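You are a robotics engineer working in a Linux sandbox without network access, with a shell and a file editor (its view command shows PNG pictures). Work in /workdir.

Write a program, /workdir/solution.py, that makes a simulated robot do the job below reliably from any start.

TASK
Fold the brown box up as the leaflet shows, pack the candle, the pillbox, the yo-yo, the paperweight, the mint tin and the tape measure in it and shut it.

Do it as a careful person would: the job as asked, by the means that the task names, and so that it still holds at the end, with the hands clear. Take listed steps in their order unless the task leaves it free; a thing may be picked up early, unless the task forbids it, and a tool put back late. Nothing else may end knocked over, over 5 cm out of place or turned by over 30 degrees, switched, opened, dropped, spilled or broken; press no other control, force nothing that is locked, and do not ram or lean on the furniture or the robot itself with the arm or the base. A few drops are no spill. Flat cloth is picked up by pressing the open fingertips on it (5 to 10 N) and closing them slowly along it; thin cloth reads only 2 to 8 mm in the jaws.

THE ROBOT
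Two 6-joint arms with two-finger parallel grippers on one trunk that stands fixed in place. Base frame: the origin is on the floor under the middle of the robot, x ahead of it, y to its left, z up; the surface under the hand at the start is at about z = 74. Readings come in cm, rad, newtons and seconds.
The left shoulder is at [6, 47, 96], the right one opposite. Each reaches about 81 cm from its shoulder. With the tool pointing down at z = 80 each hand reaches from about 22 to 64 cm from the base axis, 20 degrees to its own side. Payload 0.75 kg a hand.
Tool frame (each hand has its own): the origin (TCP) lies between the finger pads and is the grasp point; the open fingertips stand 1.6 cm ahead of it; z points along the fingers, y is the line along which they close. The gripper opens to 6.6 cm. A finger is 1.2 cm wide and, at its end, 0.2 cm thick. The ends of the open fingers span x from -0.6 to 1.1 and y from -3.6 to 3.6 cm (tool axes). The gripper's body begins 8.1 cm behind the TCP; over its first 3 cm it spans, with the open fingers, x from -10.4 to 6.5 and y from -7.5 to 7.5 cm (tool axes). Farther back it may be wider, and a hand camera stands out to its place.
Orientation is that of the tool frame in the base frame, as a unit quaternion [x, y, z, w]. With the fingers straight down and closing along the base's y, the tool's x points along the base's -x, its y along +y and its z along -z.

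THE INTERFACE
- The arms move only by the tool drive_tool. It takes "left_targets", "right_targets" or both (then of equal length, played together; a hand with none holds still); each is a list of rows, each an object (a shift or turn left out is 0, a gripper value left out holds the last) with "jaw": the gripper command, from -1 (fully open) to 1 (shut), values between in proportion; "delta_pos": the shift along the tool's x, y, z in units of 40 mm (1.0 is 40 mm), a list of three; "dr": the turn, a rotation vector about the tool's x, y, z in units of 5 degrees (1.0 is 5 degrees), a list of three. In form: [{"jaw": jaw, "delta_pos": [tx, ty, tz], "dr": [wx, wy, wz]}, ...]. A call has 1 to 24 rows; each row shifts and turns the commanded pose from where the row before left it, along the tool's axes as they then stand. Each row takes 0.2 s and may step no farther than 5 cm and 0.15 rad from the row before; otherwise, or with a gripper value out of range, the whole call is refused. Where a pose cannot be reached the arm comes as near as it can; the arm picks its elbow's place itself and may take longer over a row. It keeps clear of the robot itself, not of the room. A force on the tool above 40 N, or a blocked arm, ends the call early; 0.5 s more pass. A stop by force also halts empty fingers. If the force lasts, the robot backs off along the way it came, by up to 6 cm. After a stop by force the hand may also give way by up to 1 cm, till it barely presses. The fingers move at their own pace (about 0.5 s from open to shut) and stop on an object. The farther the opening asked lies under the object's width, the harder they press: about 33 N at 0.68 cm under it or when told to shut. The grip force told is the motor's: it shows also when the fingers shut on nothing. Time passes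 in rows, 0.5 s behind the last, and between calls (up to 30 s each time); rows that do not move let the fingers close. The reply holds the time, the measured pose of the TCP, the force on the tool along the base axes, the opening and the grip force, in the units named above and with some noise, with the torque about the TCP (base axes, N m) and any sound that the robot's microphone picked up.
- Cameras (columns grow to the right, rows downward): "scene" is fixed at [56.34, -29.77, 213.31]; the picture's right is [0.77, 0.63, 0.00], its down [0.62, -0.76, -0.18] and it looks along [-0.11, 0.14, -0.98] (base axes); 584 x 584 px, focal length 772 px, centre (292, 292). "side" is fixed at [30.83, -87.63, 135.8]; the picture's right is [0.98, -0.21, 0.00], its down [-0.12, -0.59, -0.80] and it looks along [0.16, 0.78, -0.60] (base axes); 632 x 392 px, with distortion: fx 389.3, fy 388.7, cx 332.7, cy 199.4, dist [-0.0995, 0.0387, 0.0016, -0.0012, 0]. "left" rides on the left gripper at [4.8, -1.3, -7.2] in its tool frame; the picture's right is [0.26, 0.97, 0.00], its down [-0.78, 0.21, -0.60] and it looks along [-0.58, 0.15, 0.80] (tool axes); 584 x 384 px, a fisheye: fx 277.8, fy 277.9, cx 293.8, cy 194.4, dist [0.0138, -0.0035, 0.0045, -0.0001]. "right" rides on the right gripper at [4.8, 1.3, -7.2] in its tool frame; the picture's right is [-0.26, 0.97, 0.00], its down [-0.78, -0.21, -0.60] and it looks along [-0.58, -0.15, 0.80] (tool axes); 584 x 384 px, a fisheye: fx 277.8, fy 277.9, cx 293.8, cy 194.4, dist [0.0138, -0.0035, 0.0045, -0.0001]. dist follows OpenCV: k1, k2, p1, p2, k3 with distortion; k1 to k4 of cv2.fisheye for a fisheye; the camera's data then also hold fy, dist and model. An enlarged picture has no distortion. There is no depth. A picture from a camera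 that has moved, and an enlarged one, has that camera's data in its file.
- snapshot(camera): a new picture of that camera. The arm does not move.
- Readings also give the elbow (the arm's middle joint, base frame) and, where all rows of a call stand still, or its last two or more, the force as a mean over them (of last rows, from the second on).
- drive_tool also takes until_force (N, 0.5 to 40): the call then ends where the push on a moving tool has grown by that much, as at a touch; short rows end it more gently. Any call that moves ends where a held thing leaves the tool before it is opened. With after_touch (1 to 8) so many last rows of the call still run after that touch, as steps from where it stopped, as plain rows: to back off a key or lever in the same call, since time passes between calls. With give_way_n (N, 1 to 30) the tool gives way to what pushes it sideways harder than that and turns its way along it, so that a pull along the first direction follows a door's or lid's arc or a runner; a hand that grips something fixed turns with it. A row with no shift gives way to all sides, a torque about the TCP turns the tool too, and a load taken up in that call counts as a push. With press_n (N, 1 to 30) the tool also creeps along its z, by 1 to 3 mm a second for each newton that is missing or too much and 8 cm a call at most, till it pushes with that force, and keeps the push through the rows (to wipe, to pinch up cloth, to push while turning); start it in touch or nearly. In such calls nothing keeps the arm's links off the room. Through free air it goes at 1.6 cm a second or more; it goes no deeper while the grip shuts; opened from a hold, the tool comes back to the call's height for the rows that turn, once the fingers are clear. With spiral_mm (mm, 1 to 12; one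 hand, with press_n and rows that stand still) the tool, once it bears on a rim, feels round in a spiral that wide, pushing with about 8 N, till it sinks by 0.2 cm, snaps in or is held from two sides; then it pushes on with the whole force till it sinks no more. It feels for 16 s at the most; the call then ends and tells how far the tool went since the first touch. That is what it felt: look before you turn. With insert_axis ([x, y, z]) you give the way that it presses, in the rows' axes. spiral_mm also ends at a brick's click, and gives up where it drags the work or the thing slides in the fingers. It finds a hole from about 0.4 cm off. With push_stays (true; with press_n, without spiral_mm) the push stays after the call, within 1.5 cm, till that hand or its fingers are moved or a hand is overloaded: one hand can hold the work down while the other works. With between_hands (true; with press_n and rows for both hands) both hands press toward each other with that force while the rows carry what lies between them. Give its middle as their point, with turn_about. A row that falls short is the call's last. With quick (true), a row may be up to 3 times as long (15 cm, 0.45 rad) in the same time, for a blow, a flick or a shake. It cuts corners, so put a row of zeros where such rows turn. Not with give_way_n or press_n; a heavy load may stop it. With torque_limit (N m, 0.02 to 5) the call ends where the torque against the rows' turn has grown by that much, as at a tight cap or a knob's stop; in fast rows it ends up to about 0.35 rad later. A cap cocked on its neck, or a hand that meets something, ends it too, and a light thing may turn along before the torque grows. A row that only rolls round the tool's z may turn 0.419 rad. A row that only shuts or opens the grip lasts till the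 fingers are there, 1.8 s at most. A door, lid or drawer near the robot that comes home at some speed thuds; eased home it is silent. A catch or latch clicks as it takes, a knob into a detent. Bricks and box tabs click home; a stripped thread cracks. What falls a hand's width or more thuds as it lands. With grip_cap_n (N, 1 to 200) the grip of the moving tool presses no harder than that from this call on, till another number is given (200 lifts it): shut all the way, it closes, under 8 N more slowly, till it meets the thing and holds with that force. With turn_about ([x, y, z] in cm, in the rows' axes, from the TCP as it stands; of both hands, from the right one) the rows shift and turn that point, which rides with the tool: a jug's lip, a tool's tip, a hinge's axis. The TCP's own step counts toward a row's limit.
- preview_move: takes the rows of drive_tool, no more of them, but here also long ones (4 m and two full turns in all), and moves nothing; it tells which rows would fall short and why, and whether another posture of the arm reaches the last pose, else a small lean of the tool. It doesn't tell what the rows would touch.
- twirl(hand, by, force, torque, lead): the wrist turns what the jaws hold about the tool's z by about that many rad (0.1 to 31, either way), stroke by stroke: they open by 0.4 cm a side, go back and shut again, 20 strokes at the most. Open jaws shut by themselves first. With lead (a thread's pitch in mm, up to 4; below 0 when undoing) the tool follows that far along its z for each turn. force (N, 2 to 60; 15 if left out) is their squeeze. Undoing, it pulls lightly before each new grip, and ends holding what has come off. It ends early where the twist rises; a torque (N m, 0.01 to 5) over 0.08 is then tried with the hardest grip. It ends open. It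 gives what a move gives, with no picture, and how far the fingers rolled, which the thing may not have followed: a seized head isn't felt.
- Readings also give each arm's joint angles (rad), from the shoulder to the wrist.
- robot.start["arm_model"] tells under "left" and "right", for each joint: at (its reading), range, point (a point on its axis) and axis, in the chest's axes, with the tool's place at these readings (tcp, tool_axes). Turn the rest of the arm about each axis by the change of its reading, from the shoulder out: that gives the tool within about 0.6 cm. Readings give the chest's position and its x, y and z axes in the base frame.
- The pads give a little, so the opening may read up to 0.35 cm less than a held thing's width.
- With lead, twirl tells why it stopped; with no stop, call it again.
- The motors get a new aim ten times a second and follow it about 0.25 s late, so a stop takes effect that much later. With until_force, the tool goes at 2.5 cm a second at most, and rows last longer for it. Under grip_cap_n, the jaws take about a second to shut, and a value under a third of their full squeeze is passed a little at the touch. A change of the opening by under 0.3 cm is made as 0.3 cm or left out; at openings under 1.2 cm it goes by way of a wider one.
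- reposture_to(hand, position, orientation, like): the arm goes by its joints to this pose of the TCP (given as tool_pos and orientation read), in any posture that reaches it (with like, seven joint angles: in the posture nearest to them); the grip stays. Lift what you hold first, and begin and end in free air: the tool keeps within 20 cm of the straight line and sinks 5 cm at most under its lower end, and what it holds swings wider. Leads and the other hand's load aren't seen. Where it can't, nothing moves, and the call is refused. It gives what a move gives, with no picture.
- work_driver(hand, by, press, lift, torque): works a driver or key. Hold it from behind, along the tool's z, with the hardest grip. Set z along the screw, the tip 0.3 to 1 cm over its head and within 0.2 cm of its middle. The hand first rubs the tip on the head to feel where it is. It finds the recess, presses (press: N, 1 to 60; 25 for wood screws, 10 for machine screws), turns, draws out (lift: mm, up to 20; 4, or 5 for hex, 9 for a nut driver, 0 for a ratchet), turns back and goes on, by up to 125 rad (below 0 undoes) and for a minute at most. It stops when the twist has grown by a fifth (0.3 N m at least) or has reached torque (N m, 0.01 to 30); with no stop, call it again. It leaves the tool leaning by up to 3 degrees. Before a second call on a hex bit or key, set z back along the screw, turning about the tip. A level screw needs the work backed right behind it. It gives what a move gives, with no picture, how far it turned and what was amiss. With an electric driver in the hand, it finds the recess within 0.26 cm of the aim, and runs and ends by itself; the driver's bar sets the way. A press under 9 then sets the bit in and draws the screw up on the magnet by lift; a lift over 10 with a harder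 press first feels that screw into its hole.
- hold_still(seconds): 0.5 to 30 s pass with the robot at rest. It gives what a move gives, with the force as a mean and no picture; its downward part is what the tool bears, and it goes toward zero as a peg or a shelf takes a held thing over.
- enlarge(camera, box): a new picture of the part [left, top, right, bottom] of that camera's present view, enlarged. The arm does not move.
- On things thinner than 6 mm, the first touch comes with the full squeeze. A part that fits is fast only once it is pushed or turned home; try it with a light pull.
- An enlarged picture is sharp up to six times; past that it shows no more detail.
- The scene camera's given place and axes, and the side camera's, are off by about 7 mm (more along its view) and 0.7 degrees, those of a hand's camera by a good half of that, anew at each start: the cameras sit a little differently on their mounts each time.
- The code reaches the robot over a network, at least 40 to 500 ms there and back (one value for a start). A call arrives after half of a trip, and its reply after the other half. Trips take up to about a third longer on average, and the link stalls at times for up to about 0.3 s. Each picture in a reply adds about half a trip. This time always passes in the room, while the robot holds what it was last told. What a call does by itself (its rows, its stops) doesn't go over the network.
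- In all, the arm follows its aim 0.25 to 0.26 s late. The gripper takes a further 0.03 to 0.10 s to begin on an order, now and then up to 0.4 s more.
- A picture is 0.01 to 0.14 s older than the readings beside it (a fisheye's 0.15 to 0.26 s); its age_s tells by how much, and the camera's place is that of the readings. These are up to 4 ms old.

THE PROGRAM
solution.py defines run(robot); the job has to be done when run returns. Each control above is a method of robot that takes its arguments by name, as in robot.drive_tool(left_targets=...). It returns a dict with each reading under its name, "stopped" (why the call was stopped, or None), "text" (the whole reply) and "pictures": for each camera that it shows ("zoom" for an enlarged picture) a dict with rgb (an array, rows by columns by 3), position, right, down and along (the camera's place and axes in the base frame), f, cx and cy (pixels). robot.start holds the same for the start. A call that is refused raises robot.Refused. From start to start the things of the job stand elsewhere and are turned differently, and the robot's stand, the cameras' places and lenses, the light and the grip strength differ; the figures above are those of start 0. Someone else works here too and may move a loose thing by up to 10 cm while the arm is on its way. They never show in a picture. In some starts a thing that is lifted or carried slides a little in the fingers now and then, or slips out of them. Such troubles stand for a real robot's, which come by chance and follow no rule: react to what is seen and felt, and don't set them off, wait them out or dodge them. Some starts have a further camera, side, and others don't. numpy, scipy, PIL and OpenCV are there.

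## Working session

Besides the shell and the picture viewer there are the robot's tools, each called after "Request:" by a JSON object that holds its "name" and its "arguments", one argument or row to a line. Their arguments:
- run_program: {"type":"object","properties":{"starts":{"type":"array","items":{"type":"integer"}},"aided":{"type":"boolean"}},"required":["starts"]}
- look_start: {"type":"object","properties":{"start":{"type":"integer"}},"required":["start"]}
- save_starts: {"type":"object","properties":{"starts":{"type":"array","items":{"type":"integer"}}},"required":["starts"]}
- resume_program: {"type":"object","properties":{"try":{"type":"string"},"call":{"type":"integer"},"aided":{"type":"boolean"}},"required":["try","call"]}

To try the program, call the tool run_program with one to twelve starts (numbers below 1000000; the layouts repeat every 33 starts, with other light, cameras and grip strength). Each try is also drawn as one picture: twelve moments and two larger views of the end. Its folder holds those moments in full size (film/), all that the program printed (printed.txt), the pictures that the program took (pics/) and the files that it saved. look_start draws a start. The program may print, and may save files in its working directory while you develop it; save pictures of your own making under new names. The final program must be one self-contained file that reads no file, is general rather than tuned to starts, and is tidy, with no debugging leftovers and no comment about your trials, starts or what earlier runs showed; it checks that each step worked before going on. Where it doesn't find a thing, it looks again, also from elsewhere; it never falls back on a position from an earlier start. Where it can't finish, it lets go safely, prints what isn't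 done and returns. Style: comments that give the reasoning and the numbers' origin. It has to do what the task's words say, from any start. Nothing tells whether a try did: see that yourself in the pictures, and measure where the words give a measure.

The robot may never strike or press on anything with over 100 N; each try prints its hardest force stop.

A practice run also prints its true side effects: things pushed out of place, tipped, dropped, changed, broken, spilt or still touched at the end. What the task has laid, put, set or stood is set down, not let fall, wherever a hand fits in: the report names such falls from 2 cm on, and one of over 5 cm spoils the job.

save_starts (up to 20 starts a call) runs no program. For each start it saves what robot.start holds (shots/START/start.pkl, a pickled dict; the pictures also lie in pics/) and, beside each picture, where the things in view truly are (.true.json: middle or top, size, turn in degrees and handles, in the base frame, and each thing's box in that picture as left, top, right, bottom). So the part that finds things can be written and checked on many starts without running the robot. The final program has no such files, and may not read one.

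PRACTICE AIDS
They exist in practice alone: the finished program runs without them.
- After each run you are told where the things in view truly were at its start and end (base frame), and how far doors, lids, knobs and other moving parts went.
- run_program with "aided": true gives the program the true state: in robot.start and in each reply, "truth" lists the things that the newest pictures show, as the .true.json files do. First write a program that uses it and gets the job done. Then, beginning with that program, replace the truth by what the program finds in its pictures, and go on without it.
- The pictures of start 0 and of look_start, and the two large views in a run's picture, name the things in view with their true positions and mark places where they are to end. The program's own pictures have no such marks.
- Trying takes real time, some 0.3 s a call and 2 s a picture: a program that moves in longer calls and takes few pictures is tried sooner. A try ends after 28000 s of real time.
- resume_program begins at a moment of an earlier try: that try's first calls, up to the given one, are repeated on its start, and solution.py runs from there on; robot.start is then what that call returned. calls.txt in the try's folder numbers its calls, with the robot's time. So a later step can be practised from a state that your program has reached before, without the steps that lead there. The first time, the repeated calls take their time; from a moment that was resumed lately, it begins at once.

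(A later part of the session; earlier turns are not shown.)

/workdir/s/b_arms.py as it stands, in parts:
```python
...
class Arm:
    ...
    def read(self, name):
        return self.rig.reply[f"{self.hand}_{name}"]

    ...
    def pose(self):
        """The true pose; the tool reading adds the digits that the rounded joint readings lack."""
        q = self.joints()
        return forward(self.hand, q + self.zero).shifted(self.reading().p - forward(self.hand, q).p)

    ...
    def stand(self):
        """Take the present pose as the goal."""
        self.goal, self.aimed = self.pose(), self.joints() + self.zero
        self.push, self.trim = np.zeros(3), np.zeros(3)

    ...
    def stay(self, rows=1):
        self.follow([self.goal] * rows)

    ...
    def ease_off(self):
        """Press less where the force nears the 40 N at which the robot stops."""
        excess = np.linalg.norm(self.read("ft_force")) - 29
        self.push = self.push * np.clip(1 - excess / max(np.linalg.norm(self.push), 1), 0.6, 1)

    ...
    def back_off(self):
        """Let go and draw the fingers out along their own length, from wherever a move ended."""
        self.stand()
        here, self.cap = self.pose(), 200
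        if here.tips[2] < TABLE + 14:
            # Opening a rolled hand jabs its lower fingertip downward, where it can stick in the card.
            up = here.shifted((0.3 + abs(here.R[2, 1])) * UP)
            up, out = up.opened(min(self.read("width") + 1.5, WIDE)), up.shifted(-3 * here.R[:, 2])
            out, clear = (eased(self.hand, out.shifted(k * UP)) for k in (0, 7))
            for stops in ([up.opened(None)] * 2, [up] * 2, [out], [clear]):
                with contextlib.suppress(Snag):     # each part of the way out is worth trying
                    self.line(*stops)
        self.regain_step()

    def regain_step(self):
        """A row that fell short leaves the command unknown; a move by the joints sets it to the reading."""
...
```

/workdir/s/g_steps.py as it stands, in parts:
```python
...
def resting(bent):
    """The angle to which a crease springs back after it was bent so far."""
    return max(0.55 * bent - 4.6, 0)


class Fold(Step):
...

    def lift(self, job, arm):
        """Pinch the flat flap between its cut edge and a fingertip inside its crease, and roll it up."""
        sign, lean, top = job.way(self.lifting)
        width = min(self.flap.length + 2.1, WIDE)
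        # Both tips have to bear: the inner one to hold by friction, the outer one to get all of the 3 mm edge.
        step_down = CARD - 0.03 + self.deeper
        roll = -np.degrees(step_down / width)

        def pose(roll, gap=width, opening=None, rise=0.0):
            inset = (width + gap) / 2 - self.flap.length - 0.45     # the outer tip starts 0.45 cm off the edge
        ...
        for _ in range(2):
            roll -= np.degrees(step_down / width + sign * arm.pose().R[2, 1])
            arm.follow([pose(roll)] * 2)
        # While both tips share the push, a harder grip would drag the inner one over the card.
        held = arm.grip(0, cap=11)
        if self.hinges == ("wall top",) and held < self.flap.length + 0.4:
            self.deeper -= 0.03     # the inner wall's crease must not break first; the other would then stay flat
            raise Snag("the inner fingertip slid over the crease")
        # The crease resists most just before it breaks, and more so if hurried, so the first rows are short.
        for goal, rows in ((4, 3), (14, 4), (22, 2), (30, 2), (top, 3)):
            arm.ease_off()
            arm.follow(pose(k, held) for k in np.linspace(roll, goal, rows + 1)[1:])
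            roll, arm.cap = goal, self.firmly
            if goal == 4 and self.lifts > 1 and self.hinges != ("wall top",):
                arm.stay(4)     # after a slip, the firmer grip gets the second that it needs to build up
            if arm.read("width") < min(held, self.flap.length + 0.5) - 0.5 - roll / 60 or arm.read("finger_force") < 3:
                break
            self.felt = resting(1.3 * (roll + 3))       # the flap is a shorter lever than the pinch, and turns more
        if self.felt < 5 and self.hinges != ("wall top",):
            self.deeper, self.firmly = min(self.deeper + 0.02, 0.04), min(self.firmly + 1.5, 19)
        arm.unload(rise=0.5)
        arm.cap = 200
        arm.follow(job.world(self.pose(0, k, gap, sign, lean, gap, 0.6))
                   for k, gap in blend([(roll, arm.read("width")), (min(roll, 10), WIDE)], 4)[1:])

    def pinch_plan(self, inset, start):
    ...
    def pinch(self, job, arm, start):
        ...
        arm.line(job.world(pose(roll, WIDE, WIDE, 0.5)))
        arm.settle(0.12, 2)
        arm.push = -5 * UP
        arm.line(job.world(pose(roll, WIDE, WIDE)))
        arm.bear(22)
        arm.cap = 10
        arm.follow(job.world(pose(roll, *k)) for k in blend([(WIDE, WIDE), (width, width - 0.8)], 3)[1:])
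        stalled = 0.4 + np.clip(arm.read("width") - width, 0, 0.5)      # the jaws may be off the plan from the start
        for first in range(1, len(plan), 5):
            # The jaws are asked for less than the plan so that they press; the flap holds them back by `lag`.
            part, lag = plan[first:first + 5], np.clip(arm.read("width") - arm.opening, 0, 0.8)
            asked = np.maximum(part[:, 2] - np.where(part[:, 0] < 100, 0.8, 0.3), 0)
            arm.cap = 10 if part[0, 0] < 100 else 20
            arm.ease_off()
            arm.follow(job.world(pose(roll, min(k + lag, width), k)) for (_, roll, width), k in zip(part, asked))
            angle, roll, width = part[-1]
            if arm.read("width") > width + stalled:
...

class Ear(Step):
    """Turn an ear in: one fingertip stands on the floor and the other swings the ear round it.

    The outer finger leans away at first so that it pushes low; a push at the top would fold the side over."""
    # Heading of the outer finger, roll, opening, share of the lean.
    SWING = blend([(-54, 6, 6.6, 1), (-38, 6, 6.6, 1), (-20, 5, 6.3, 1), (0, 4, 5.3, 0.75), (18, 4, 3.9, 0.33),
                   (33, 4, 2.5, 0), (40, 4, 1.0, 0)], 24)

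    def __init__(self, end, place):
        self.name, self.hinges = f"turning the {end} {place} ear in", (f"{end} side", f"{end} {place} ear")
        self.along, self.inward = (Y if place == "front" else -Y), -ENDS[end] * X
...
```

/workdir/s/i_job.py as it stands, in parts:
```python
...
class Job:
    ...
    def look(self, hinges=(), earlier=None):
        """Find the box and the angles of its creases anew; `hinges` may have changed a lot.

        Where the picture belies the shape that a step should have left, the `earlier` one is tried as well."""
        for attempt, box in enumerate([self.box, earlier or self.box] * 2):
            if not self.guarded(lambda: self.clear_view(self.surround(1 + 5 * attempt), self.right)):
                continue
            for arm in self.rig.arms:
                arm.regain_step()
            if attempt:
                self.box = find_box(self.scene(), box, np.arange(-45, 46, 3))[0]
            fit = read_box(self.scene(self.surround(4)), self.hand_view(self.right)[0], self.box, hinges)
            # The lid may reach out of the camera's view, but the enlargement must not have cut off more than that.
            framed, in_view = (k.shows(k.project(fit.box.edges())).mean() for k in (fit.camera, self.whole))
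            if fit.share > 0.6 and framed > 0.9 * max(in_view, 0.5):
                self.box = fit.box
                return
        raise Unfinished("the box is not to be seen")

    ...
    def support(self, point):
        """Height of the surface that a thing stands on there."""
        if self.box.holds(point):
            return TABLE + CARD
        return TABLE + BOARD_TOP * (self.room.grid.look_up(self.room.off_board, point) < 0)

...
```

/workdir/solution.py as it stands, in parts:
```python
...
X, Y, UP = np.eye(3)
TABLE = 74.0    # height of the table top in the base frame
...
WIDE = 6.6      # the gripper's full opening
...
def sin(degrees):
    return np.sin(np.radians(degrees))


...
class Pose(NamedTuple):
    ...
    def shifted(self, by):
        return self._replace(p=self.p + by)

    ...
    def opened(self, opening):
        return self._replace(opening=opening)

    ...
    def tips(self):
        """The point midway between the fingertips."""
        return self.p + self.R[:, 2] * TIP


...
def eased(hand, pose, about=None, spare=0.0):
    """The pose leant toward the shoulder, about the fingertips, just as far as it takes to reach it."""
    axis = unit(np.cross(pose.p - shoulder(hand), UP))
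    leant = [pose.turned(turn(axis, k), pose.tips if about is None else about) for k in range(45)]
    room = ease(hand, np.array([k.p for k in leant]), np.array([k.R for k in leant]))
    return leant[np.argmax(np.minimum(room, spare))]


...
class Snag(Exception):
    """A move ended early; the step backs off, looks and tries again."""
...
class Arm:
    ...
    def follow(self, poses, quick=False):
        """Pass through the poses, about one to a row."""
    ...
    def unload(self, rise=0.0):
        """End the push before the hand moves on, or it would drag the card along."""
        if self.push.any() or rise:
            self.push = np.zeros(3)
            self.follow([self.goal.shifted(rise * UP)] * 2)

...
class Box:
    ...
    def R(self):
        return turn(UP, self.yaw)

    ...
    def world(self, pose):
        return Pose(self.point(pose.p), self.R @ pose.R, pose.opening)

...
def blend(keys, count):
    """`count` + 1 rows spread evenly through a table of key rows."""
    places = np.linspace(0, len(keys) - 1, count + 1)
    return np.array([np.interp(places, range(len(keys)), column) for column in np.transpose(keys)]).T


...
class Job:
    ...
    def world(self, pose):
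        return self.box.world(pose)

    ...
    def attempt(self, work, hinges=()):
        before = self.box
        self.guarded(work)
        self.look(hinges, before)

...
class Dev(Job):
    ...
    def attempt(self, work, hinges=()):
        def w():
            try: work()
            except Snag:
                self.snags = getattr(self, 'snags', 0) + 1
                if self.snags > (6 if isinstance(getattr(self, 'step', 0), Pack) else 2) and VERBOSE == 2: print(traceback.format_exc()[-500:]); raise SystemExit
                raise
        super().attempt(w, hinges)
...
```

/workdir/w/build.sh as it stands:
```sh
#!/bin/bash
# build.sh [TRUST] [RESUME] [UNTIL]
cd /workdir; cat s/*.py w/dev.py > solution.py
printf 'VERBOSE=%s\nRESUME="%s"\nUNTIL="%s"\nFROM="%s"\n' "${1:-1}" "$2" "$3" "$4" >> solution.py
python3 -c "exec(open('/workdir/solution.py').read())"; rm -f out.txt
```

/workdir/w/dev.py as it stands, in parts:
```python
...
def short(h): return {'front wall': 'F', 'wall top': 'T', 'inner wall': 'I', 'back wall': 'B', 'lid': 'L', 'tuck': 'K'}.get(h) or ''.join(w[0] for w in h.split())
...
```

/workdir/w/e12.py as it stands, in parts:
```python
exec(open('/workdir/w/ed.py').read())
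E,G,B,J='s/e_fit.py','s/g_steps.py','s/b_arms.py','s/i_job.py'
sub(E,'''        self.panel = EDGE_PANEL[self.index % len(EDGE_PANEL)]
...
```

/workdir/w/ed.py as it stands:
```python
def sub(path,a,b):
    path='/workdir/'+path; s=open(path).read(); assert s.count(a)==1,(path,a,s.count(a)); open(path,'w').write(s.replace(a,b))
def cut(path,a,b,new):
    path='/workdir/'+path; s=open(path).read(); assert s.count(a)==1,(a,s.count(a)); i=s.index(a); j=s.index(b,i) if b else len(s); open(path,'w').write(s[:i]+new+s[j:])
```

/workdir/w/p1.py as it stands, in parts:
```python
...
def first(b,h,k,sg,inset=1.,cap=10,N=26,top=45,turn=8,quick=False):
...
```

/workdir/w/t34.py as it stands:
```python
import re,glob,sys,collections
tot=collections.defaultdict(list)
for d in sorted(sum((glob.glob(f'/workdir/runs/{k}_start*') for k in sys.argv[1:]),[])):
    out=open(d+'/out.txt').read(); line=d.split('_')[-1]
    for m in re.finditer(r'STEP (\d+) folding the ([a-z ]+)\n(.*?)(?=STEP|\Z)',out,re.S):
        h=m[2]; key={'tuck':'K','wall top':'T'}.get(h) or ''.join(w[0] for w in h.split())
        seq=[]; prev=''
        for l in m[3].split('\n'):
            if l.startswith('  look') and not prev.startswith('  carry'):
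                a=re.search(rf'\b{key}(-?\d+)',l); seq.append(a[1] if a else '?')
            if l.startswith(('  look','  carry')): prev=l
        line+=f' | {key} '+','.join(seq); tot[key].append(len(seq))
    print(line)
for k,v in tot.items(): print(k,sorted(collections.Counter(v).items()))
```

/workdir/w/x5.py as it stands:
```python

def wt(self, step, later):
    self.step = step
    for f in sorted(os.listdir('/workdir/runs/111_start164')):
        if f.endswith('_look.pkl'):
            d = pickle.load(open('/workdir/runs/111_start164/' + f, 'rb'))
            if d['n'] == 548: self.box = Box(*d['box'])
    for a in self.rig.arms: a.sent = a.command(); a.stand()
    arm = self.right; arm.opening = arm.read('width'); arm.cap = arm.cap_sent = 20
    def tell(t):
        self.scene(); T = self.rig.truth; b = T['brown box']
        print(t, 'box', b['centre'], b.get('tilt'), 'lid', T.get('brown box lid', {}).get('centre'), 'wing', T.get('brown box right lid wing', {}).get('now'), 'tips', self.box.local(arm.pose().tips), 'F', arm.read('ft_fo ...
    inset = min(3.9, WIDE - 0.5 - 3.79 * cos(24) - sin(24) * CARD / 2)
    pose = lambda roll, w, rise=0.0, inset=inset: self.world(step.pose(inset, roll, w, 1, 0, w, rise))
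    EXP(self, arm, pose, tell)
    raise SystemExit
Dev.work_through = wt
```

```bash
cd /workdir; python3 w/t34.py 104 111; sed -n '/^class BackEars/,/^class Shut/p' s/g_steps.py
```

```text
start152 | ns 3,9,3,22,44,81 | fs 0,0,0,15,22,15,21,42,70,80 | T 3,3 | fw 0,0,0,0,3,6,9,38,86,98 | nw 0,0,15,93 | K 22,72
start153 | ns 3,3,26,75,78 | fs 10,24,75,81 | T 18 | fw 15,88,96 | nw 24,92 | K 22,69
start154 | ns 0,2,38,63,76,80 | fs 0,3,15,16,78 | T 10,10 | fw 0,8,16,16,39,84,93 | nw 20,92 | K 15,16,40,66
start155 | fs 3,15,42,84 | ns 3,14,80 | T 15 | fw 8,93 | nw 0,0,0,12,10,12,21,88,92 | K 8,12,72
start156 | ns 12,40,84 | fs 3,24,78 | T 0,15 | fw 12,33,84,94 | nw 0,15,96 | K 22,86
start157 | fs 21,18,72,80 | ns 15,33,76,83 | T 10,15 | fw 16,40,86,94 | nw 30,92 | K 18,19,64
start158 | ns 18,39,76,81 | fs 12,24,24,42,75,78 | T 20 | fw 10,18,38,86,93 | nw 24,52,92 | K 21,72
start159 | ns 0,4,18,75,77 | fs 15,30,84 | T 14 | fw 16,86,96 | nw 20,92 | K 32,65
start160 | ns 10,36,76,82 | fs 6,18,40,75,80 | T 16,20 | fw 12,90 | nw 21,92 | K 22,69
start176 | fs 10,36,80 | ns 7,80 | T 12 | fw 14,93 | nw 27,92 | K 22,72
start183 | ns 13,39,86 | fs 9,24,74,75,80 | T 9 | fw 8,24,34,87,94 | nw 0,93 | K 18,66
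start184 | ns 14,34,75,76 | fs 0,0,24,39,75,78 | T 9 | fw 0,0,3,20,88,96 | nw 0,0,9,36,88,94 | K 15,68
start161 | fs 10,26,82 | ns 12,33,78 | T 21 | fw 18,90 | nw 18,92 | K 24,75
start162 | fs 9,18,69,80 | ns 15,33,80 | T 22 | fw 9,20,48,64,92 | nw 24,92 | K 24,52,72
start163 | ns 20,51,76,81 | fs 10,30,78 | T 15,15 | fw 14,52,90 | nw 14,90 | K 22,72
start164 | ns 5,32,78 | fs 8,24,75,78 | T 18 | fw 9,90 | nw 24,0
start165 | ns 12,87 | fs 15,34,75,80 | T 18 | fw 20,57,82,99 | nw 24,90 | K 20,22,60,69
start166 | ns 0,3,12,27,54,72,78 | fs 3,16,44,80 | T 6,9 | fw 15,40,84,93 | nw 0,15,93 | K 32,32,33,72
start167 | ns -6,9,8,16,33,68,76,80 | fs 0,12,24,23,78 | T 15 | fw 0,3,8,10,12,46,82,94 | nw 3,8,20,84,96 | K 12,14,14,16,72
start169 | ns 20,44,76,80 | fs 17,24,75,80 | T 14 | fw 9,62,93 | nw 18,82,94 | K 8,72
start170 | ns 10,38,82 | fs 9,34,78 | T 24 | fw 14,96 | nw 0,3,39,92 | K 22,70
start171 | ns 24,72,76 | fs 15,24,44,80 | T 15 | fw 15,93 | nw 3,14,88,94 | K 12,72
start172 | fs 6,9,10,23,50,76,80 | ns 6,14,38,72,81 | T 6,9 | fw 6,12,12,56,88,96 | nw 3,92 | K 14,69
start173 | ns 18,54,80 | fs 15,24,48,81 | T 3,20 | fw 15,45,93 | nw 24,56,93 | K 22,69
ns [(2, 2), (3, 9), (4, 6), (5, 3), (6, 2), (7, 1), (8, 1)]
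fs [(3, 6), (4, 10), (5, 4), (6, 2), (7, 1), (10, 1)]
T [(1, 15), (2, 9)]
fw [(2, 7), (3, 5), (4, 4), (5, 3), (6, 2), (7, 1), (8, 1), (10, 1)]
nw [(2, 13), (3, 5), (4, 3), (5, 1), (6, 1), (9, 1)]
K [(2, 16), (3, 3), (4, 3), (5, 1)]
class BackEars(Step):
    """Squeeze the back ears flat against the sides so that they rest square; half-way in they jam the back wall."""
    name, hinges = "squaring the back ears", ("far back ear", "near back ear")

    def __init__(self):
        self.pin = Pin("left", vec(0, 3, CARD), (-15, -22, -5), 3)
        self.need = Need("right", {0: [self.pose(end, 2.6, y, 4.5) for end in ENDS for y in (-12, -6.4)]})

    @staticmethod
    def pose(end, inside, y, width):
        """The inner fingertip stands `inside` the side wall's crease."""
        return hand_at(vec(ENDS[end] * (HALF_WIDTH - inside + width / 2), y, 1.8), tipped(20), X, width)

    @staticmethod
    def open_ends(box, wanted):
        return [end for end in ENDS if box.angles[f"{end} back ear"] < wanted]

    def done(self, job):
        return not self.open_ends(job.box, 82)

    def will_do(self, job):
        return not self.open_ends(job.box, 72)

    def needs(self, box):
        return [self.pin.need, self.need]

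    def run(self, job):
        arm, squeeze = job.right, blend([(2.6, -7, 4.5), (0.2, -6.4, 0.4)], 6)
        self.pin.press(job, glance=True)
        for end in self.open_ends(job.box, 82):
            job.hover(arm, self.pose(end, 2.6, -12, 4.5), glance=False)
            arm.line(job.world(self.pose(end, 2.6, -12, 4.5)))
            arm.settle(0.15, 2)
            arm.line(job.world(self.pose(end, *squeeze[0])), step=1)
            arm.cap = 15
            arm.follow(job.world(self.pose(end, *row)) for row in squeeze[1:])
            arm.grip(0, cap=15)
            arm.follow([job.world(self.pose(end, *row)) for row in squeeze[::-1]]
                       + arm.straight(job.world(self.pose(end, 2.6, -10.5, 4.5)), step=0.6,
                                      start=job.world(self.pose(end, *squeeze[0]))))
            arm.cap = 200


BACK_HINGE = PANELS["back wall"].hinge


def on_lid(back, lid, along, out=0.0):
    """The point `along` from the lid's hinge and `out` from its outer face, at these angles of back wall and lid."""
    way, outward = vec(0, -cos(back + lid), sin(back + lid)), vec(0, -sin(back + lid), -cos(back + lid))
    return BACK_HINGE + BACK_WALL * vec(0, -cos(back), sin(back)) + along * way + (out + CARD / 2) * outward


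def on_wing(end, back, lid=0.0, bent=0.0):
    """The hand on a lid wing that is `bent` inward. It pitches less than the lid, as the wing slides in the pads."""
    root, grip, ahead = (on_lid(back, lid, along, out) + PANELS[f"{end} wing"].hinge * X
                         for along, out in ((9, -CARD / 2), (9, -1.7), (10, -CARD / 2)))
    return hand_at(grip, tipped(25 - 0.65 * (back + lid)), X).turned(turn(ahead - root, ENDS[end] * bent), root)


def take_wing(job, grip, cap):
    arm, before = job.right, grip.shifted(-4 * grip.R[:, 2]).opened(3)
    job.hover(arm, before, rise=3, glance=False)
    arm.line(job.world(before), job.world(grip))
    arm.settle(0.15, 2)
    arm.grip(0, cap)


def leave_wing(arm):
    arm.grip(3)
    arm.line(arm.goal.shifted(-7 * arm.goal.R[:, 2]))


class RaiseBack(Step):
    """Swing back wall and lid upright by a wing while the left hand pins the floor; they rest at 30 degrees."""
    name, hinges = "raising the back wall", ("back wall",)

    def __init__(self):
        self.pin = Pin("left", vec(0, 3, CARD), (-15, -22, -5), 3)
        self.need = Need("right", {end: [on_wing(end, k) for k in (0, 45, 93)] + [on_wing(end, 42, bent=15)]
                                   for end in ENDS})

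    def done(self, job):
        return job.box.angles["back wall"] >= 22

    def needs(self, box):
        return [self.pin.need, self.need]

    def run(self, job):
        end, start = job.way(self.need), job.box.angles["back wall"]
        self.pin.press(job, glance=True)
        take_wing(job, on_wing(end, start), 10)
        swing = [on_wing(end, k) for k in np.r_[np.linspace(start, 93, 22), np.linspace(93, 42, 12)]]
        # The pads have set the wing square; bent inward before it is let go, it rests as far in as before.
        job.right.follow(map(job.world, swing + [on_wing(end, 42, bent=k) for k in (5, 10, 15)]))
        leave_wing(job.right)
        job.box = job.box.folded({"back wall": 29})


class Shut(Step):
```

```bash
cd /workdir; cat > /tmp/e1.py <<'EOF'
exec(open('/workdir/w/ed.py').read())
sub('s/b_arms.py','''        self.stand()
        here, self.cap = self.pose(), 200
        if here.tips[2] < TABLE + 14:
            # Opening a rolled hand jabs its lower fingertip downward, where it can stick in the card.
            up = here.shifted((0.3 + abs(here.R[2, 1])) * UP)
            up, out = up.opened(min(self.read("width") + 1.5, WIDE)), up.shifted(-3 * here.R[:, 2])
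            out, clear = (eased(self.hand, out.shifted(k * UP)) for k in (0, 7))
            for stops in ([up.opened(None)] * 2, [up] * 2, [out], [clear]):
                with contextlib.suppress(Snag):     # each part of the way out is worth trying
                    self.line(*stops)
        self.regain_step()
''','''        def venture(*stops):
            with contextlib.suppress(Snag):     # each part of the way out is worth trying
                self.line(*stops)

        self.stand()
        here, self.cap = self.pose(), 200
        if here.tips[2] < TABLE + 14:
            # Opening a rolled hand jabs its lower fingertip downward, where it can stick in the card, so the
            # hand rises first. A flap springs after the fingers and would cling, so they open till it is gone.
            here = here.shifted((0.3 + 0.25 * abs(here.R[2, 1])) * UP)
            for _ in range(4):
                here = here.shifted(0.75 * abs(here.R[2, 1]) * UP)
                venture(here, here)
                venture(*[here.opened(min(self.read("width") + 1.5, WIDE))] * 2)
                if self.read("finger_force") < 0.8 or self.opening == WIDE:
                    break
            for rise in (0, 7):
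                venture(eased(self.hand, here.shifted(rise * UP - 3 * here.R[:, 2])))
        self.regain_step()
''')
sub('s/i_job.py','''            if fit.share > 0.6 and framed > 0.9 * max(in_view, 0.5):''','''            if fit.share > 0.6 and framed > 0.9 * max(in_view, 0.5) and self.room.support(fit.box.origin) > 0:''')
EOF
python3 /tmp/e1.py; cat > w/x5a.py <<'EOF'
def EXP(job, arm, pose, tell):
    arm.opening = 1.0
    line = arm.line
    def l(*a, **k): line(*a, **k); tell('b')
    arm.line = l
    arm.back_off(); job.look(('near wing',)); tell('end')
EOF
w/build.sh 1 111_start164/state_508.pkl "" ""; cat w/x5.py w/x5a.py >> solution.py
```

```text
(no output)
```

Request:
{"name": "resume_program", "arguments": {
  "try": "111_start164",
  "call": 564,
  "aided": true
}}

```text
start 164: the program ran to its end; ended at 1151 s after 32 calls; force stops 1, the hardest at 40 N; side effects: favour box lid is still touched; picture: runs/114_start164/film.png
truly, at the start (base frame, cm): brown box middle [40.2, -3.3, 74.1], turned 168.0 degrees; candle middle [30.2, 22.5, 76.2], turned -8.0 degrees; brown box inside top [40.2, -3.5, 74.3], turned 168.0 degrees; pillbox middle [39.1, 21.3, 75.8], turned -8.0 degrees; yo-yo middle [31.4, 31.4, 76.2], turned -8.0 degrees; paperweight middle [40.4, 30.2, 75.9], turned -8.0 degrees; mint tin middle [32.7, 40.3, 75.7], turned -8.0 degrees; tape measure middle [41.6, 38.8, 75.7], turned -8.0 degrees; brown box right side middle [28.1, -0.8, 74.1], turned to 0.0 degrees (shut 90.0, open 0.0); brown box right front ear middle [30.4, 10.2, 74.1], turned to -0.0 degrees (shut 90.0, open 0.0); brown box front wall middle [42.5, 7.4, 74.1], turned to -0.0 degrees (shut 90.0, open 0.0); brown box right back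 ear middle [25.8, -11.4, 74.1], turned to 0.0 degrees (shut 90.0, open 0.0); brown box wall top middle [43.0, 9.9, 74.1], turned to -0.0 degrees (shut 90.0, open 0.0); brown box inner wall middle [43.5, 12.4, 74.1], turned to 0.0 degrees (shut 90.0, open 0.0); blue kit board middle [35.9, 30.8, 74.4], turned -8.0 degrees; brown box back wall middle [38.0, -14.0, 74.1], turned to -0.0 degrees (shut 90.0, open 0.0)
truly, at the end (base frame, cm): brown box middle [47.6, -60.5, 108.5], turned 46.0 degrees; candle middle [30.2, 22.5, 76.2], turned -8.0 degrees; brown box inside top [47.5, -60.3, 108.5], turned 46.0 degrees; pillbox middle [39.1, 21.3, 75.8], turned -8.0 degrees; yo-yo middle [31.5, 31.4, 76.2], turned -8.0 degrees; paperweight middle [40.4, 30.2, 75.9], turned -8.0 degrees; mint tin middle [32.7, 40.4, 75.7], turned -8.0 degrees; tape measure middle [41.6, 38.9, 75.7], turned -8.0 degrees; brown box right lid wing middle [32.9, -54.9, 90.7], turned to 90.4 degrees (shut 90.0, open 0.0); brown box lid middle [29.3, -60.8, 97.7], turned to -2.6 degrees (shut 90.0, open 0.0); brown box lid flap middle [20.8, -61.4, 92.4], turned to 0.9 degrees (shut 90.0, open 0.0); brown box right back ear middle [42.5, -54.7, 98.8], turned to 65.6 degrees (shut 90.0, open 0.0); brown box back wall middle [38.2, -60.4, 103.1], turned to -2.1 degrees (shut 90.0, open 0.0); brown box left lid wing middle [24.2, -63.7, 105.6], turned to 90.4 degrees (shut 90.0, open 0.0); brown box left back ear middle [35.4, -61.9, 110.9], turned to 63.3 degrees (shut 90.0, open 0.0); blue kit board middle [35.9, 30.8, 74.4], turned -8.0 degrees
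truly, parts that move: brown box right side turns from 90 (shut) to 0 (open) degrees: 0 at the start, 0 to 0 on the way, 0 at the end; brown box right front ear turns from 90 (shut) to 0 (open) degrees: -0 at the start, -0 to -0 on the way, -0 at the end; brown box front wall turns from 90 (shut) to 0 (open) degrees: -0 at the start, -0 to -0 on the way, -0 at the end; brown box right back ear turns from 90 (shut) to 0 (open) degrees: 0 at the start, 0 to 65.6 on the way, 65.6 at the end; brown box wall top turns from 90 (shut) to 0 (open) degrees: -0 at the start, -0 to -0 on the way, -0 at the end; brown box inner wall turns from 90 (shut) to 0 (open) degrees: 0 at the start, 0 to 0 on the way, 0 at the end; brown box back wall turns from 90 (shut) to 0 (open) degrees: -0 at the start, -2.5 to -0 on the way, -2.1 at the end; brown box right lid wing turns from 90 (shut) to 0 (open) degrees: 162.3 at the start, 90.4 to 162.3 on the way, 90.4 at the end
```

```bash
cd /workdir; cat runs/114_start164/out.txt; cut -c1-100 runs/114_start164/trace.txt
```

```text
   STOP 509 row 2 (right hand): the held thing left the tool; the comma
b box [39.2, -11.8, 74.8] 3 lid [40.6, -33.0, 75.3] wing 156.5 tips [ -7.53 -22.51   1.47] F [0.2, -0.2, -6.7] 0.99
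b box [39.7, -11.7, 74.3] 1 lid [41.1, -33.0, 74.5] wing 122.6 tips [ -7.52 -22.51   1.52] F [-1.9, -1.0, -0.3] 2.54
b box [39.5, -11.8, 74.5] 2 lid [40.9, -33.1, 74.9] wing 122.5 tips [ -7.71 -22.57   1.91] F [9.9, 3.3, -9.7] 2.54
b box [40.0, -11.8, 74.3] 1 lid [41.4, -33.1, 74.4] wing 97.3 tips [ -7.73 -22.57   1.97] F [-2.1, -1.0, -0.2] 4.06
b box [40.0, -11.8, 74.5] 2 lid [41.4, -33.1, 74.9] wing 97.2 tips [ -7.78 -22.56   2.47] F [9.3, 3.2, -8.4] 4.06
b box [40.5, -11.8, 74.3] 1 lid [41.9, -33.1, 74.5] wing 90.6 tips [ -7.79 -22.57   2.51] F [-2.6, -0.9, -0.1] 5.58
b box [42.9, -11.6, 75.6] 7 lid [44.2, -32.8, 76.8] wing 90.6 tips [ -5.49 -22.46   4.54] F [-11.9, -3.6, 3.4] 5.58
b box [42.9, -11.6, 82.7] 8 lid [44.2, -32.8, 84.0] wing 90.6 tips [ -5.49 -22.48  11.38] F [1.9, 0.0, -6.8] 5.58
Giving up: the box is not to be seen. Not done: folding the near wing, folding the tuck, squaring the back ears, raising the back wall, packing the candle, the pillbox, the yo-yo, the paperweight, the mint tin, the tape measure, shutting the lid.
STOP stopped in row 2 (right hand): the held thing left the tool; the commanded pose is now the meas
509 1110 r 2  [ -7.58 -22.48   1.54] e [-0.27 -0.04 -0.09] F [-3. -1.  0.] p0 w1.0/1.19 f4.8 r [-0.2
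510 1111 r 1  [ -7.58 -22.48   1.54] e [ 0.05 -0.02 -0.06] F [ 0. -0. -7.] p0 w1.0/0.99 f5.0 r [-0. 
512 1114 r 2  [ -7.58 -22.48   1.54] e [ 0.06 -0.02 -0.01] F [-2. -1. -0.] p0 w2.5/2.54 f1.6 r [-0. 
514 1116 r 2  [ -7.58 -22.48   2.08] e [-0.13 -0.08 -0.17] F [ 10.   3. -10.] p0 w2.5/2.54 f1.6 r [-
516 1119 r 2  [ -7.58 -22.48   2.08] e [-0.15 -0.09 -0.12] F [-2. -1. -0.] p0 w4.0/4.06 f1.0 r [-0.1
518 1121 r 2  [ -7.58 -22.48   2.63] e [-0.2  -0.08 -0.16] F [ 9.  3. -8.] p0 w4.0/4.06 f0.3 r [-0.1
520 1124 r 2  [ -7.58 -22.48   2.63] e [-0.21 -0.09 -0.12] F [-3. -1. -0.] p0 w5.6/5.58 f0.7 r [-0.2
522 1125 r 2  [ -5.39 -22.47   4.68] e [-0.1   0.01 -0.14] F [-12.  -4.   3.] p0 w5.6/5.58 f0.1 r [-
524 1127 r 3  [ -5.39 -22.47  11.68] e [-0.09 -0.01 -0.3 ] F [ 2.  0. -7.] p0 w5.6/5.58 f0.4 r [-0.2
526 1132 r 18 Q [ -3.66 -26.93  18.  ] e [-0.18 -0.04 -0.25] F [11. -2. -1.] p0 w6.6/6.57 f0.1 r [-0
529 1138 r 8 Q [ -9.55 -28.08  18.  ] e [-0.13  0.07 -0.22] F [ 8. -2. -2.] p0 w6.6/6.57 f0.0 r [-0.
533 1143 r 5 Q [-15.53 -13.17  18.  ] e [-0.15  0.04 -0.2 ] F [ 6. -2. -2.] p0 w6.6/6.57 f0.6 r [ 0.
537 1149 r 5 Q [-20.9    8.43  18.  ] e [-0.04  0.01 -0.26] F [ 6. -4. -1.] p0 w6.6/6.57 f0.6 r [0.1
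```

```bash
cd /workdir; cat > w/x5a.py <<'EOF'
def EXP(job, arm, pose, tell):
    arm.opening = 1.0
    arm.unload(rise=0.4); arm.cap = 200
    rows = blend([(48, arm.read("width")), (15, WIDE)], 8)
    arm.follow(job.world(job.step.pose(2.58, r, g, 1, 0, o, 0.4)) for (r, g), o in zip(rows[1:], rows[:-1, 1])); tell('released')
    arm.line(arm.goal.shifted(3 * UP).opened(WIDE)); tell('up')
    if job.rig.truth['brown box lid']['centre'][2] > 75:
        arm.line(pose(15, WIDE, .4))
        for r in (0, -8, 15):
            arm.line(pose(r, WIDE, .2 + max(-sin(r) * WIDE, 0))); tell(f'roll {r}')
        arm.line(arm.goal.shifted(3 * UP)); tell('up')
EOF
w/build.sh 1 111_start164/state_508.pkl "" ""; cat w/x5.py w/x5a.py >> solution.py
```

```text
(no output)
```

Request:
{"name": "resume_program", "arguments": {
  "try": "111_start164",
  "call": 564,
  "aided": true
}}

```text
start 164: the program ran to its end; ended at 1115 s after 5 calls; force stops 1, the hardest at 40 N; side effects: none; picture: runs/115_start164/film.png
truly, at the start (base frame, cm): brown box middle [40.2, -3.3, 74.1], turned 168.0 degrees; candle middle [30.2, 22.5, 76.2], turned -8.0 degrees; brown box inside top [40.2, -3.5, 74.3], turned 168.0 degrees; pillbox middle [39.1, 21.3, 75.8], turned -8.0 degrees; yo-yo middle [31.4, 31.4, 76.2], turned -8.0 degrees; paperweight middle [40.4, 30.2, 75.9], turned -8.0 degrees; mint tin middle [32.7, 40.3, 75.7], turned -8.0 degrees; tape measure middle [41.6, 38.8, 75.7], turned -8.0 degrees; brown box right side middle [28.1, -0.8, 74.1], turned to 0.0 degrees (shut 90.0, open 0.0); brown box right front ear middle [30.4, 10.2, 74.1], turned to -0.0 degrees (shut 90.0, open 0.0); brown box front wall middle [42.5, 7.4, 74.1], turned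 to -0.0 degrees (shut 90.0, open 0.0); brown box right back ear middle [25.8, -11.4, 74.1], turned to 0.0 degrees (shut 90.0, open 0.0); brown box wall top middle [43.0, 9.9, 74.1], turned to -0.0 degrees (shut 90.0, open 0.0); brown box inner wall middle [43.5, 12.4, 74.1], turned to 0.0 degrees (shut 90.0, open 0.0); blue kit board middle [35.9, 30.8, 74.4], turned -8.0 degrees; brown box back wall middle [38.0, -14.0, 74.1], turned to -0.0 degrees (shut 90.0, open 0.0)
truly, at the end (base frame, cm): brown box middle [39.5, -11.9, 74.1], turned -176.0 degrees; candle middle [30.2, 22.5, 76.2], turned -8.0 degrees; brown box inside top [39.5, -12.0, 74.3], turned -176.0 degrees; pillbox middle [39.1, 21.3, 75.8], turned -8.0 degrees; yo-yo middle [31.5, 31.4, 76.2], turned -8.0 degrees; paperweight middle [40.4, 30.2, 75.9], turned -8.0 degrees; mint tin middle [32.7, 40.4, 75.7], turned -8.0 degrees; tape measure middle [41.6, 38.9, 75.7], turned -8.0 degrees; brown box right lid wing middle [31.2, -34.1, 75.9], turned to 88.0 degrees (shut 90.0, open 0.0); brown box lid middle [40.9, -33.1, 74.1], turned to -0.0 degrees (shut 90.0, open 0.0); brown box right back ear middle [32.2, -21.7, 76.4], turned to 65.6 degrees (shut 90.0, open 0.0); brown box lid flap middle [41.5, -43.1, 74.2], turned to 0.9 degrees (shut 90.0, open 0.0); brown box back wall middle [40.2, -22.8, 74.1], turned to 0.0 degrees (shut 90.0, open 0.0); brown box left lid wing middle [50.6, -32.8, 75.9], turned to 90.4 degrees (shut 90.0, open 0.0); blue kit board middle [35.9, 30.8, 74.4], turned -8.0 degrees; brown box left back ear middle [48.0, -20.8, 76.4], turned to 63.3 degrees (shut 90.0, open 0.0)
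truly, parts that move: brown box right side turns from 90 (shut) to 0 (open) degrees: 0 at the start, 0 to 0 on the way, 0 at the end; brown box right front ear turns from 90 (shut) to 0 (open) degrees: -0 at the start, -0 to -0 on the way, -0 at the end; brown box front wall turns from 90 (shut) to 0 (open) degrees: -0 at the start, -0 to -0 on the way, -0 at the end; brown box right back ear turns from 90 (shut) to 0 (open) degrees: 0 at the start, 0 to 65.6 on the way, 65.6 at the end; brown box wall top turns from 90 (shut) to 0 (open) degrees: -0 at the start, -0 to -0 on the way, -0 at the end; brown box inner wall turns from 90 (shut) to 0 (open) degrees: 0 at the start, 0 to 0 on the way, 0 at the end; brown box back wall turns from 90 (shut) to 0 (open) degrees: -0 at the start, -0 to -0 on the way, 0 at the end; brown box right lid wing turns from 90 (shut) to 0 (open) degrees: 162.3 at the start, 88 to 162.3 on the way, 88 at the end
```

```bash
cd /workdir; cat runs/115_start164/out.txt; cut -c1-100 runs/115_start164/trace.txt
```

```text
released box [39.5, -11.9, 74.1] 0 lid [40.9, -33.1, 74.1] wing 88.0 tips [-10.28 -22.51   1.43] F [8.0, 2.7, -6.7] 5.87
up box [39.5, -11.9, 74.1] 0 lid [40.9, -33.1, 74.1] wing 88.0 tips [-10.3  -22.5    4.37] F [-0.2, 0.0, -8.0] 6.6
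509 1110 r 2  [ -7.58 -22.48   0.91] e [-0.28 -0.03 -0.14] F [ 7.  3. -3.] p0 w1.0/1.09 f4.7 r [ 0. 
510 1112 r 8  [-10.27 -22.5    1.59] e [-0.01 -0.01 -0.16] F [ 8.  3. -7.] p0 w5.9/5.87 f0.1 r [ 0. 
512 1114 r 2  [-10.27 -22.5    4.59] e [-0.03  0.   -0.22] F [-0.  0. -8.] p0 w6.6/6.6 f0.0 r [ 0.2 
```

```bash
cd /workdir; cp w/s_bak19a/b_arms.py s/b_arms.py; cat > /tmp/e1.py <<'EOF'
exec(open('/workdir/w/ed.py').read())
p='s/g_steps.py'
sub(p,'''    def lift(self, job, arm):
''','''    @contextlib.contextmanager
    def then_let_go(self, job, arm, inset, rise, sign, lean):
        """However the fold ends, the hand rolls back as it opens. That frees a fingertip which has dug into the
        card; drawn straight out, it would take the box along."""
        try:
            yield
        finally:
            roll = np.degrees(np.arcsin(sign * arm.pose().R[2, 1]))
            arm.unload(rise)
            arm.cap = 200
            rows = blend([(roll, arm.read("width")), (min(roll, 12), WIDE)], 8 if roll > 30 else 4)
            # The jaws act a row sooner than the arm, and would jab the lower fingertip down.
            arm.follow(job.world(self.pose(inset, k, gap, sign, lean, earlier, rise))
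                       for (k, gap), earlier in zip([*rows[1:], rows[-1]], rows[:, 1]))

    def lift(self, job, arm):
''')
sub(p,'''        # The crease resists most just before it breaks, and more so if hurried, so the first rows are short.
        for goal, rows in ((4, 3), (14, 4), (22, 2), (30, 2), (top, 3)):
            arm.ease_off()
            arm.follow(pose(k, held) for k in np.linspace(roll, goal, rows + 1)[1:])
            roll, arm.cap = goal, self.firmly
            if goal == 4 and self.lifts > 1 and self.hinges != ("wall top",):
                arm.stay(4)     # after a slip, the firmer grip gets the second that it needs to build up
            if arm.read("width") < min(held, self.flap.length + 0.5) - 0.5 - roll / 60 or arm.read("finger_force") < 3:
                break
            self.felt = resting(1.3 * (roll + 3))       # the flap is a shorter lever than the pinch, and turns more
        if self.felt < 5 and self.hinges != ("wall top",):
            self.deeper, self.firmly = min(self.deeper + 0.02, 0.04), min(self.firmly + 1.5, 19)
        arm.unload(rise=0.5)
        arm.cap = 200
        arm.follow(job.world(self.pose(0, k, gap, sign, lean, gap, 0.6))
                   for k, gap in blend([(roll, arm.read("width")), (min(roll, 10), WIDE)], 4)[1:])
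''','''        with self.then_let_go(job, arm, 0, 0.6, sign, lean):
            # The crease resists most just before it breaks, and more so if hurried, so the first rows are short.
            for goal, rows in ((4, 3), (14, 4), (22, 2), (30, 2), (top, 3)):
                arm.ease_off()
                arm.follow(pose(k, held) for k in np.linspace(roll, goal, rows + 1)[1:])
                roll, arm.cap = goal, self.firmly
                if goal == 4 and self.lifts > 1 and self.hinges != ("wall top",):
                    arm.stay(4)     # after a slip, the firmer grip gets the second that it needs to build up
                narrowest = min(held, self.flap.length + 0.5) - 0.5 - roll / 60
                if arm.read("width") < narrowest or arm.read("finger_force") < 3:
                    break
                self.felt = resting(1.3 * (roll + 3))   # the flap is a shorter lever than the pinch, and turns more
        if self.felt < 5 and self.hinges != ("wall top",):
            self.deeper, self.firmly = min(self.deeper + 0.02, 0.04), min(self.firmly + 1.5, 19)
''')
a=open(p).read(); i=a.index('        for first in range(1, len(plan), 5):'); j=a.index('        arm.unload(rise=0.4)'); k=a.index('\n\nclass Ear')
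body=''.join('    '+l+'\n' for l in a[i:j].rstrip('\n').split('\n'))
open(p,'w').write(a[:i]+'        with self.then_let_go(job, arm, inset, 0.4, sign, lean):\n'+body+a[k:])
EOF
python3 /tmp/e1.py; sed -n '/    def pinch(self/,/^class Ear/p' s/g_steps.py; awk 'length>120' s/*.py
```

```text
    def pinch(self, job, arm, start):
        """Stand the inner fingertip inside the crease and close the outer finger over the raised flap."""
        sign, lean = job.way(self.pinching)
        if start >= self.wanted - 4:
            self.wanted -= 2        # a crease that comes this near may have given all it can
        inset = min(3.9, WIDE - 0.5 - self.flap.length * cos(start) - sin(start) * CARD / 2)
        plan = self.pinch_plan(inset, start)
        _, roll, width = plan[0]

        def pose(roll, width, opening, rise=0.0):
            return self.pose(inset, roll, width, sign, lean, opening, rise)

        job.hover(arm, pose(roll, WIDE, WIDE))
        arm.line(job.world(pose(roll, WIDE, WIDE, 0.5)))
        arm.settle(0.12, 2)
        arm.push = -5 * UP
        arm.line(job.world(pose(roll, WIDE, WIDE)))
        arm.bear(22)
        arm.cap = 10
        arm.follow(job.world(pose(roll, *k)) for k in blend([(WIDE, WIDE), (width, width - 0.8)], 3)[1:])
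        stalled = 0.4 + np.clip(arm.read("width") - width, 0, 0.5)      # the jaws may be off the plan from the start
        with self.then_let_go(job, arm, inset, 0.4, sign, lean):
            for first in range(1, len(plan), 5):
                # The jaws are asked for less than the plan so that they press; the flap holds them back by `lag`.
                part, lag = plan[first:first + 5], np.clip(arm.read("width") - arm.opening, 0, 0.8)
                asked = np.maximum(part[:, 2] - np.where(part[:, 0] < 100, 0.8, 0.3), 0)
                arm.cap = 10 if part[0, 0] < 100 else 20
                arm.ease_off()
                arm.follow(job.world(pose(roll, min(k + lag, width), k)) for (_, roll, width), k in zip(part, asked))
                angle, roll, width = part[-1]
                if arm.read("width") > width + stalled:
                    break
                if arm.read("finger_force") > 3:
                    self.felt = resting(angle)


class Ear(Step):
```

```bash
cd /workdir; cat > w/x5a.py <<'EOF'
def EXP(job, arm, pose, tell):
    arm.opening = 1.0
    def work():
        with job.step.then_let_go(job, arm, 2.58, 0.4, 1, 0): raise Snag('test')
    job.attempt(work, ('near wing',)); tell('end')
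EOF
w/build.sh 1 111_start164/state_508.pkl "" ""; cat w/x5.py w/x5a.py >> solution.py
```

```text
(no output)
```

Request:
{"name": "resume_program", "arguments": {
  "try": "111_start164",
  "call": 564,
  "aided": true
}}

```text
start 164: the program ran to its end; ended at 1126 s after 11 calls; force stops 1, the hardest at 40 N; side effects: none; picture: runs/116_start164/film.png
truly, at the start (base frame, cm): brown box middle [40.2, -3.3, 74.1], turned 168.0 degrees; candle middle [30.2, 22.5, 76.2], turned -8.0 degrees; brown box inside top [40.2, -3.5, 74.3], turned 168.0 degrees; pillbox middle [39.1, 21.3, 75.8], turned -8.0 degrees; yo-yo middle [31.4, 31.4, 76.2], turned -8.0 degrees; paperweight middle [40.4, 30.2, 75.9], turned -8.0 degrees; mint tin middle [32.7, 40.3, 75.7], turned -8.0 degrees; tape measure middle [41.6, 38.8, 75.7], turned -8.0 degrees; brown box right side middle [28.1, -0.8, 74.1], turned to 0.0 degrees (shut 90.0, open 0.0); brown box right front ear middle [30.4, 10.2, 74.1], turned to -0.0 degrees (shut 90.0, open 0.0); brown box front wall middle [42.5, 7.4, 74.1], turned to -0.0 degrees (shut 90.0, open 0.0); brown box right back ear middle [25.8, -11.4, 74.1], turned to 0.0 degrees (shut 90.0, open 0.0); brown box wall top middle [43.0, 9.9, 74.1], turned to -0.0 degrees (shut 90.0, open 0.0); brown box inner wall middle [43.5, 12.4, 74.1], turned to 0.0 degrees (shut 90.0, open 0.0); blue kit board middle [35.9, 30.8, 74.4], turned -8.0 degrees; brown box back wall middle [38.0, -14.0, 74.1], turned to -0.0 degrees (shut 90.0, open 0.0)
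truly, at the end (base frame, cm): brown box middle [39.6, -11.9, 74.2], turned -176.0 degrees; candle middle [30.2, 22.5, 76.2], turned -8.0 degrees; brown box inside top [39.7, -12.1, 74.3], turned -176.0 degrees; pillbox middle [39.1, 21.3, 75.8], turned -8.0 degrees; yo-yo middle [31.5, 31.4, 76.2], turned -8.0 degrees; paperweight middle [40.4, 30.2, 75.9], turned -8.0 degrees; mint tin middle [32.7, 40.4, 75.7], turned -8.0 degrees; tape measure middle [41.6, 38.9, 75.7], turned -8.0 degrees; brown box right lid wing middle [31.4, -34.1, 75.9], turned to 90.9 degrees (shut 90.0, open 0.0); brown box lid flap middle [41.6, -43.1, 74.2], turned to 0.9 degrees (shut 90.0, open 0.0); brown box lid middle [41.0, -33.2, 74.1], turned to 0.0 degrees (shut 90.0, open 0.0); blue kit board middle [35.9, 30.8, 74.4], turned -8.0 degrees; brown box left lid wing middle [50.7, -32.9, 75.9], turned to 90.4 degrees (shut 90.0, open 0.0); brown box right back ear middle [32.4, -21.7, 76.4], turned to 65.6 degrees (shut 90.0, open 0.0); brown box back wall middle [40.3, -22.8, 74.2], turned to -0.0 degrees (shut 90.0, open 0.0); brown box left back ear middle [48.1, -20.8, 76.4], turned to 63.3 degrees (shut 90.0, open 0.0)
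truly, parts that move: brown box right side turns from 90 (shut) to 0 (open) degrees: 0 at the start, 0 to 88.9 on the way, 88.9 at the end; brown box right front ear turns from 90 (shut) to 0 (open) degrees: -0 at the start, -0 to -0 on the way, -0 at the end; brown box front wall turns from 90 (shut) to 0 (open) degrees: -0 at the start, -0 to -0 on the way, -0 at the end; brown box right back ear turns from 90 (shut) to 0 (open) degrees: 0 at the start, 0 to 65.6 on the way, 65.6 at the end; brown box wall top turns from 90 (shut) to 0 (open) degrees: -0 at the start, -0 to -0 on the way, -0 at the end; brown box inner wall turns from 90 (shut) to 0 (open) degrees: 0 at the start, 0 to 0 on the way, 0 at the end; brown box back wall turns from 90 (shut) to 0 (open) degrees: -0 at the start, -0 to -0 on the way, -0 at the end; brown box right lid wing turns from 90 (shut) to 0 (open) degrees: 162.3 at the start, 90.9 to 162.3 on the way, 90.9 at the end
```

```bash
cd /workdir; cat runs/116_start164/out.txt; cut -c1-100 runs/116_start164/trace.txt; ls runs/111_start163/state*
```

```text
   STOP 509 row 2 (right hand): the held thing left the tool; the comma
Stopped (test); looking again.
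  look 518 t1122 [ 40.1 -11.5] 4 err [ 0.5  0.4 -0. ] nw90/91
end box [39.6, -11.9, 74.2] 0 lid [41.0, -33.2, 74.1] wing 90.9 tips [ -4.18 -26.77  17.69] F [7.8, -0.2, -3.7] 6.6
STOP stopped in row 2 (right hand): the held thing left the tool; the commanded pose is now the meas
509 1110 r 2  [ -7.58 -22.48   0.91] e [-0.3  -0.04 -0.07] F [-2. -1. -0.] p0 w1.0/1.16 f5.0 r [-0. 
510 1112 r 1  [ -7.58 -22.48   0.91] e [ 0.19  0.01 -0.13] F [-1. -0. -0.] p0 w1.0/1.02 f4.8 r [-0.1
511 1115 r 9  [-10.31 -22.5    1.42] e [-0.07  0.   -0.24] F [ 8.  3. -6.] p0 w6.6/6.6 f0.1 r [-0.2 
512 1116 r 2  [-10.38 -22.5    1.69] e [-0.21 -0.05 -0.23] F [ 7.  3. -9.] p0 w6.6/6.6 f0.1 r [-0.1 
513 1117 r 2  [-10.38 -22.5    1.69] e [-0.23 -0.05 -0.22] F [ 7.  2. -8.] p0 w6.6/6.6 f0.0 r [-0.1 
514 1118 r 2  [ -9.75 -22.49   4.62] e [-0.04 -0.   -0.19] F [-0.  1. -8.] p0 w6.6/6.6 f0.0 r [-0.1 
515 1120 r 3  [ -9.75 -22.49  11.62] e [-0.2  -0.03 -0.2 ] F [ 1.  1. -7.] p0 w6.6/6.6 f0.1 r [0.  0
516 1122 r 8 Q [ -3.66 -26.93  18.  ] e [-0.12 -0.01 -0.31] F [ 8. -0. -4.] p0 w6.6/6.6 f0.2 r [-0.5
runs/111_start163/state_1019.pkl
runs/111_start163/state_1022.pkl
runs/111_start163/state_203.pkl
runs/111_start163/state_282.pkl
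runs/111_start163/state_305.pkl
runs/111_start163/state_324.pkl
runs/111_start163/state_347.pkl
runs/111_start163/state_384.pkl
runs/111_start163/state_427.pkl
runs/111_start163/state_459.pkl
runs/111_start163/state_498.pkl
runs/111_start163/state_576.pkl
runs/111_start163/state_619.pkl
runs/111_start163/state_665.pkl
runs/111_start163/state_708.pkl
runs/111_start163/state_732.pkl
runs/111_start163/state_754.pkl
runs/111_start163/state_771.pkl
runs/111_start163/state_79.pkl
runs/111_start163/state_793.pkl
runs/111_start163/state_814.pkl
runs/111_start163/state_837.pkl
runs/111_start163/state_860.pkl
runs/111_start163/state_884.pkl
runs/111_start163/state_907.pkl
runs/111_start163/state_931.pkl
runs/111_start163/state_952.pkl
runs/111_start163/state_974.pkl
runs/111_start163/state_995.pkl
```

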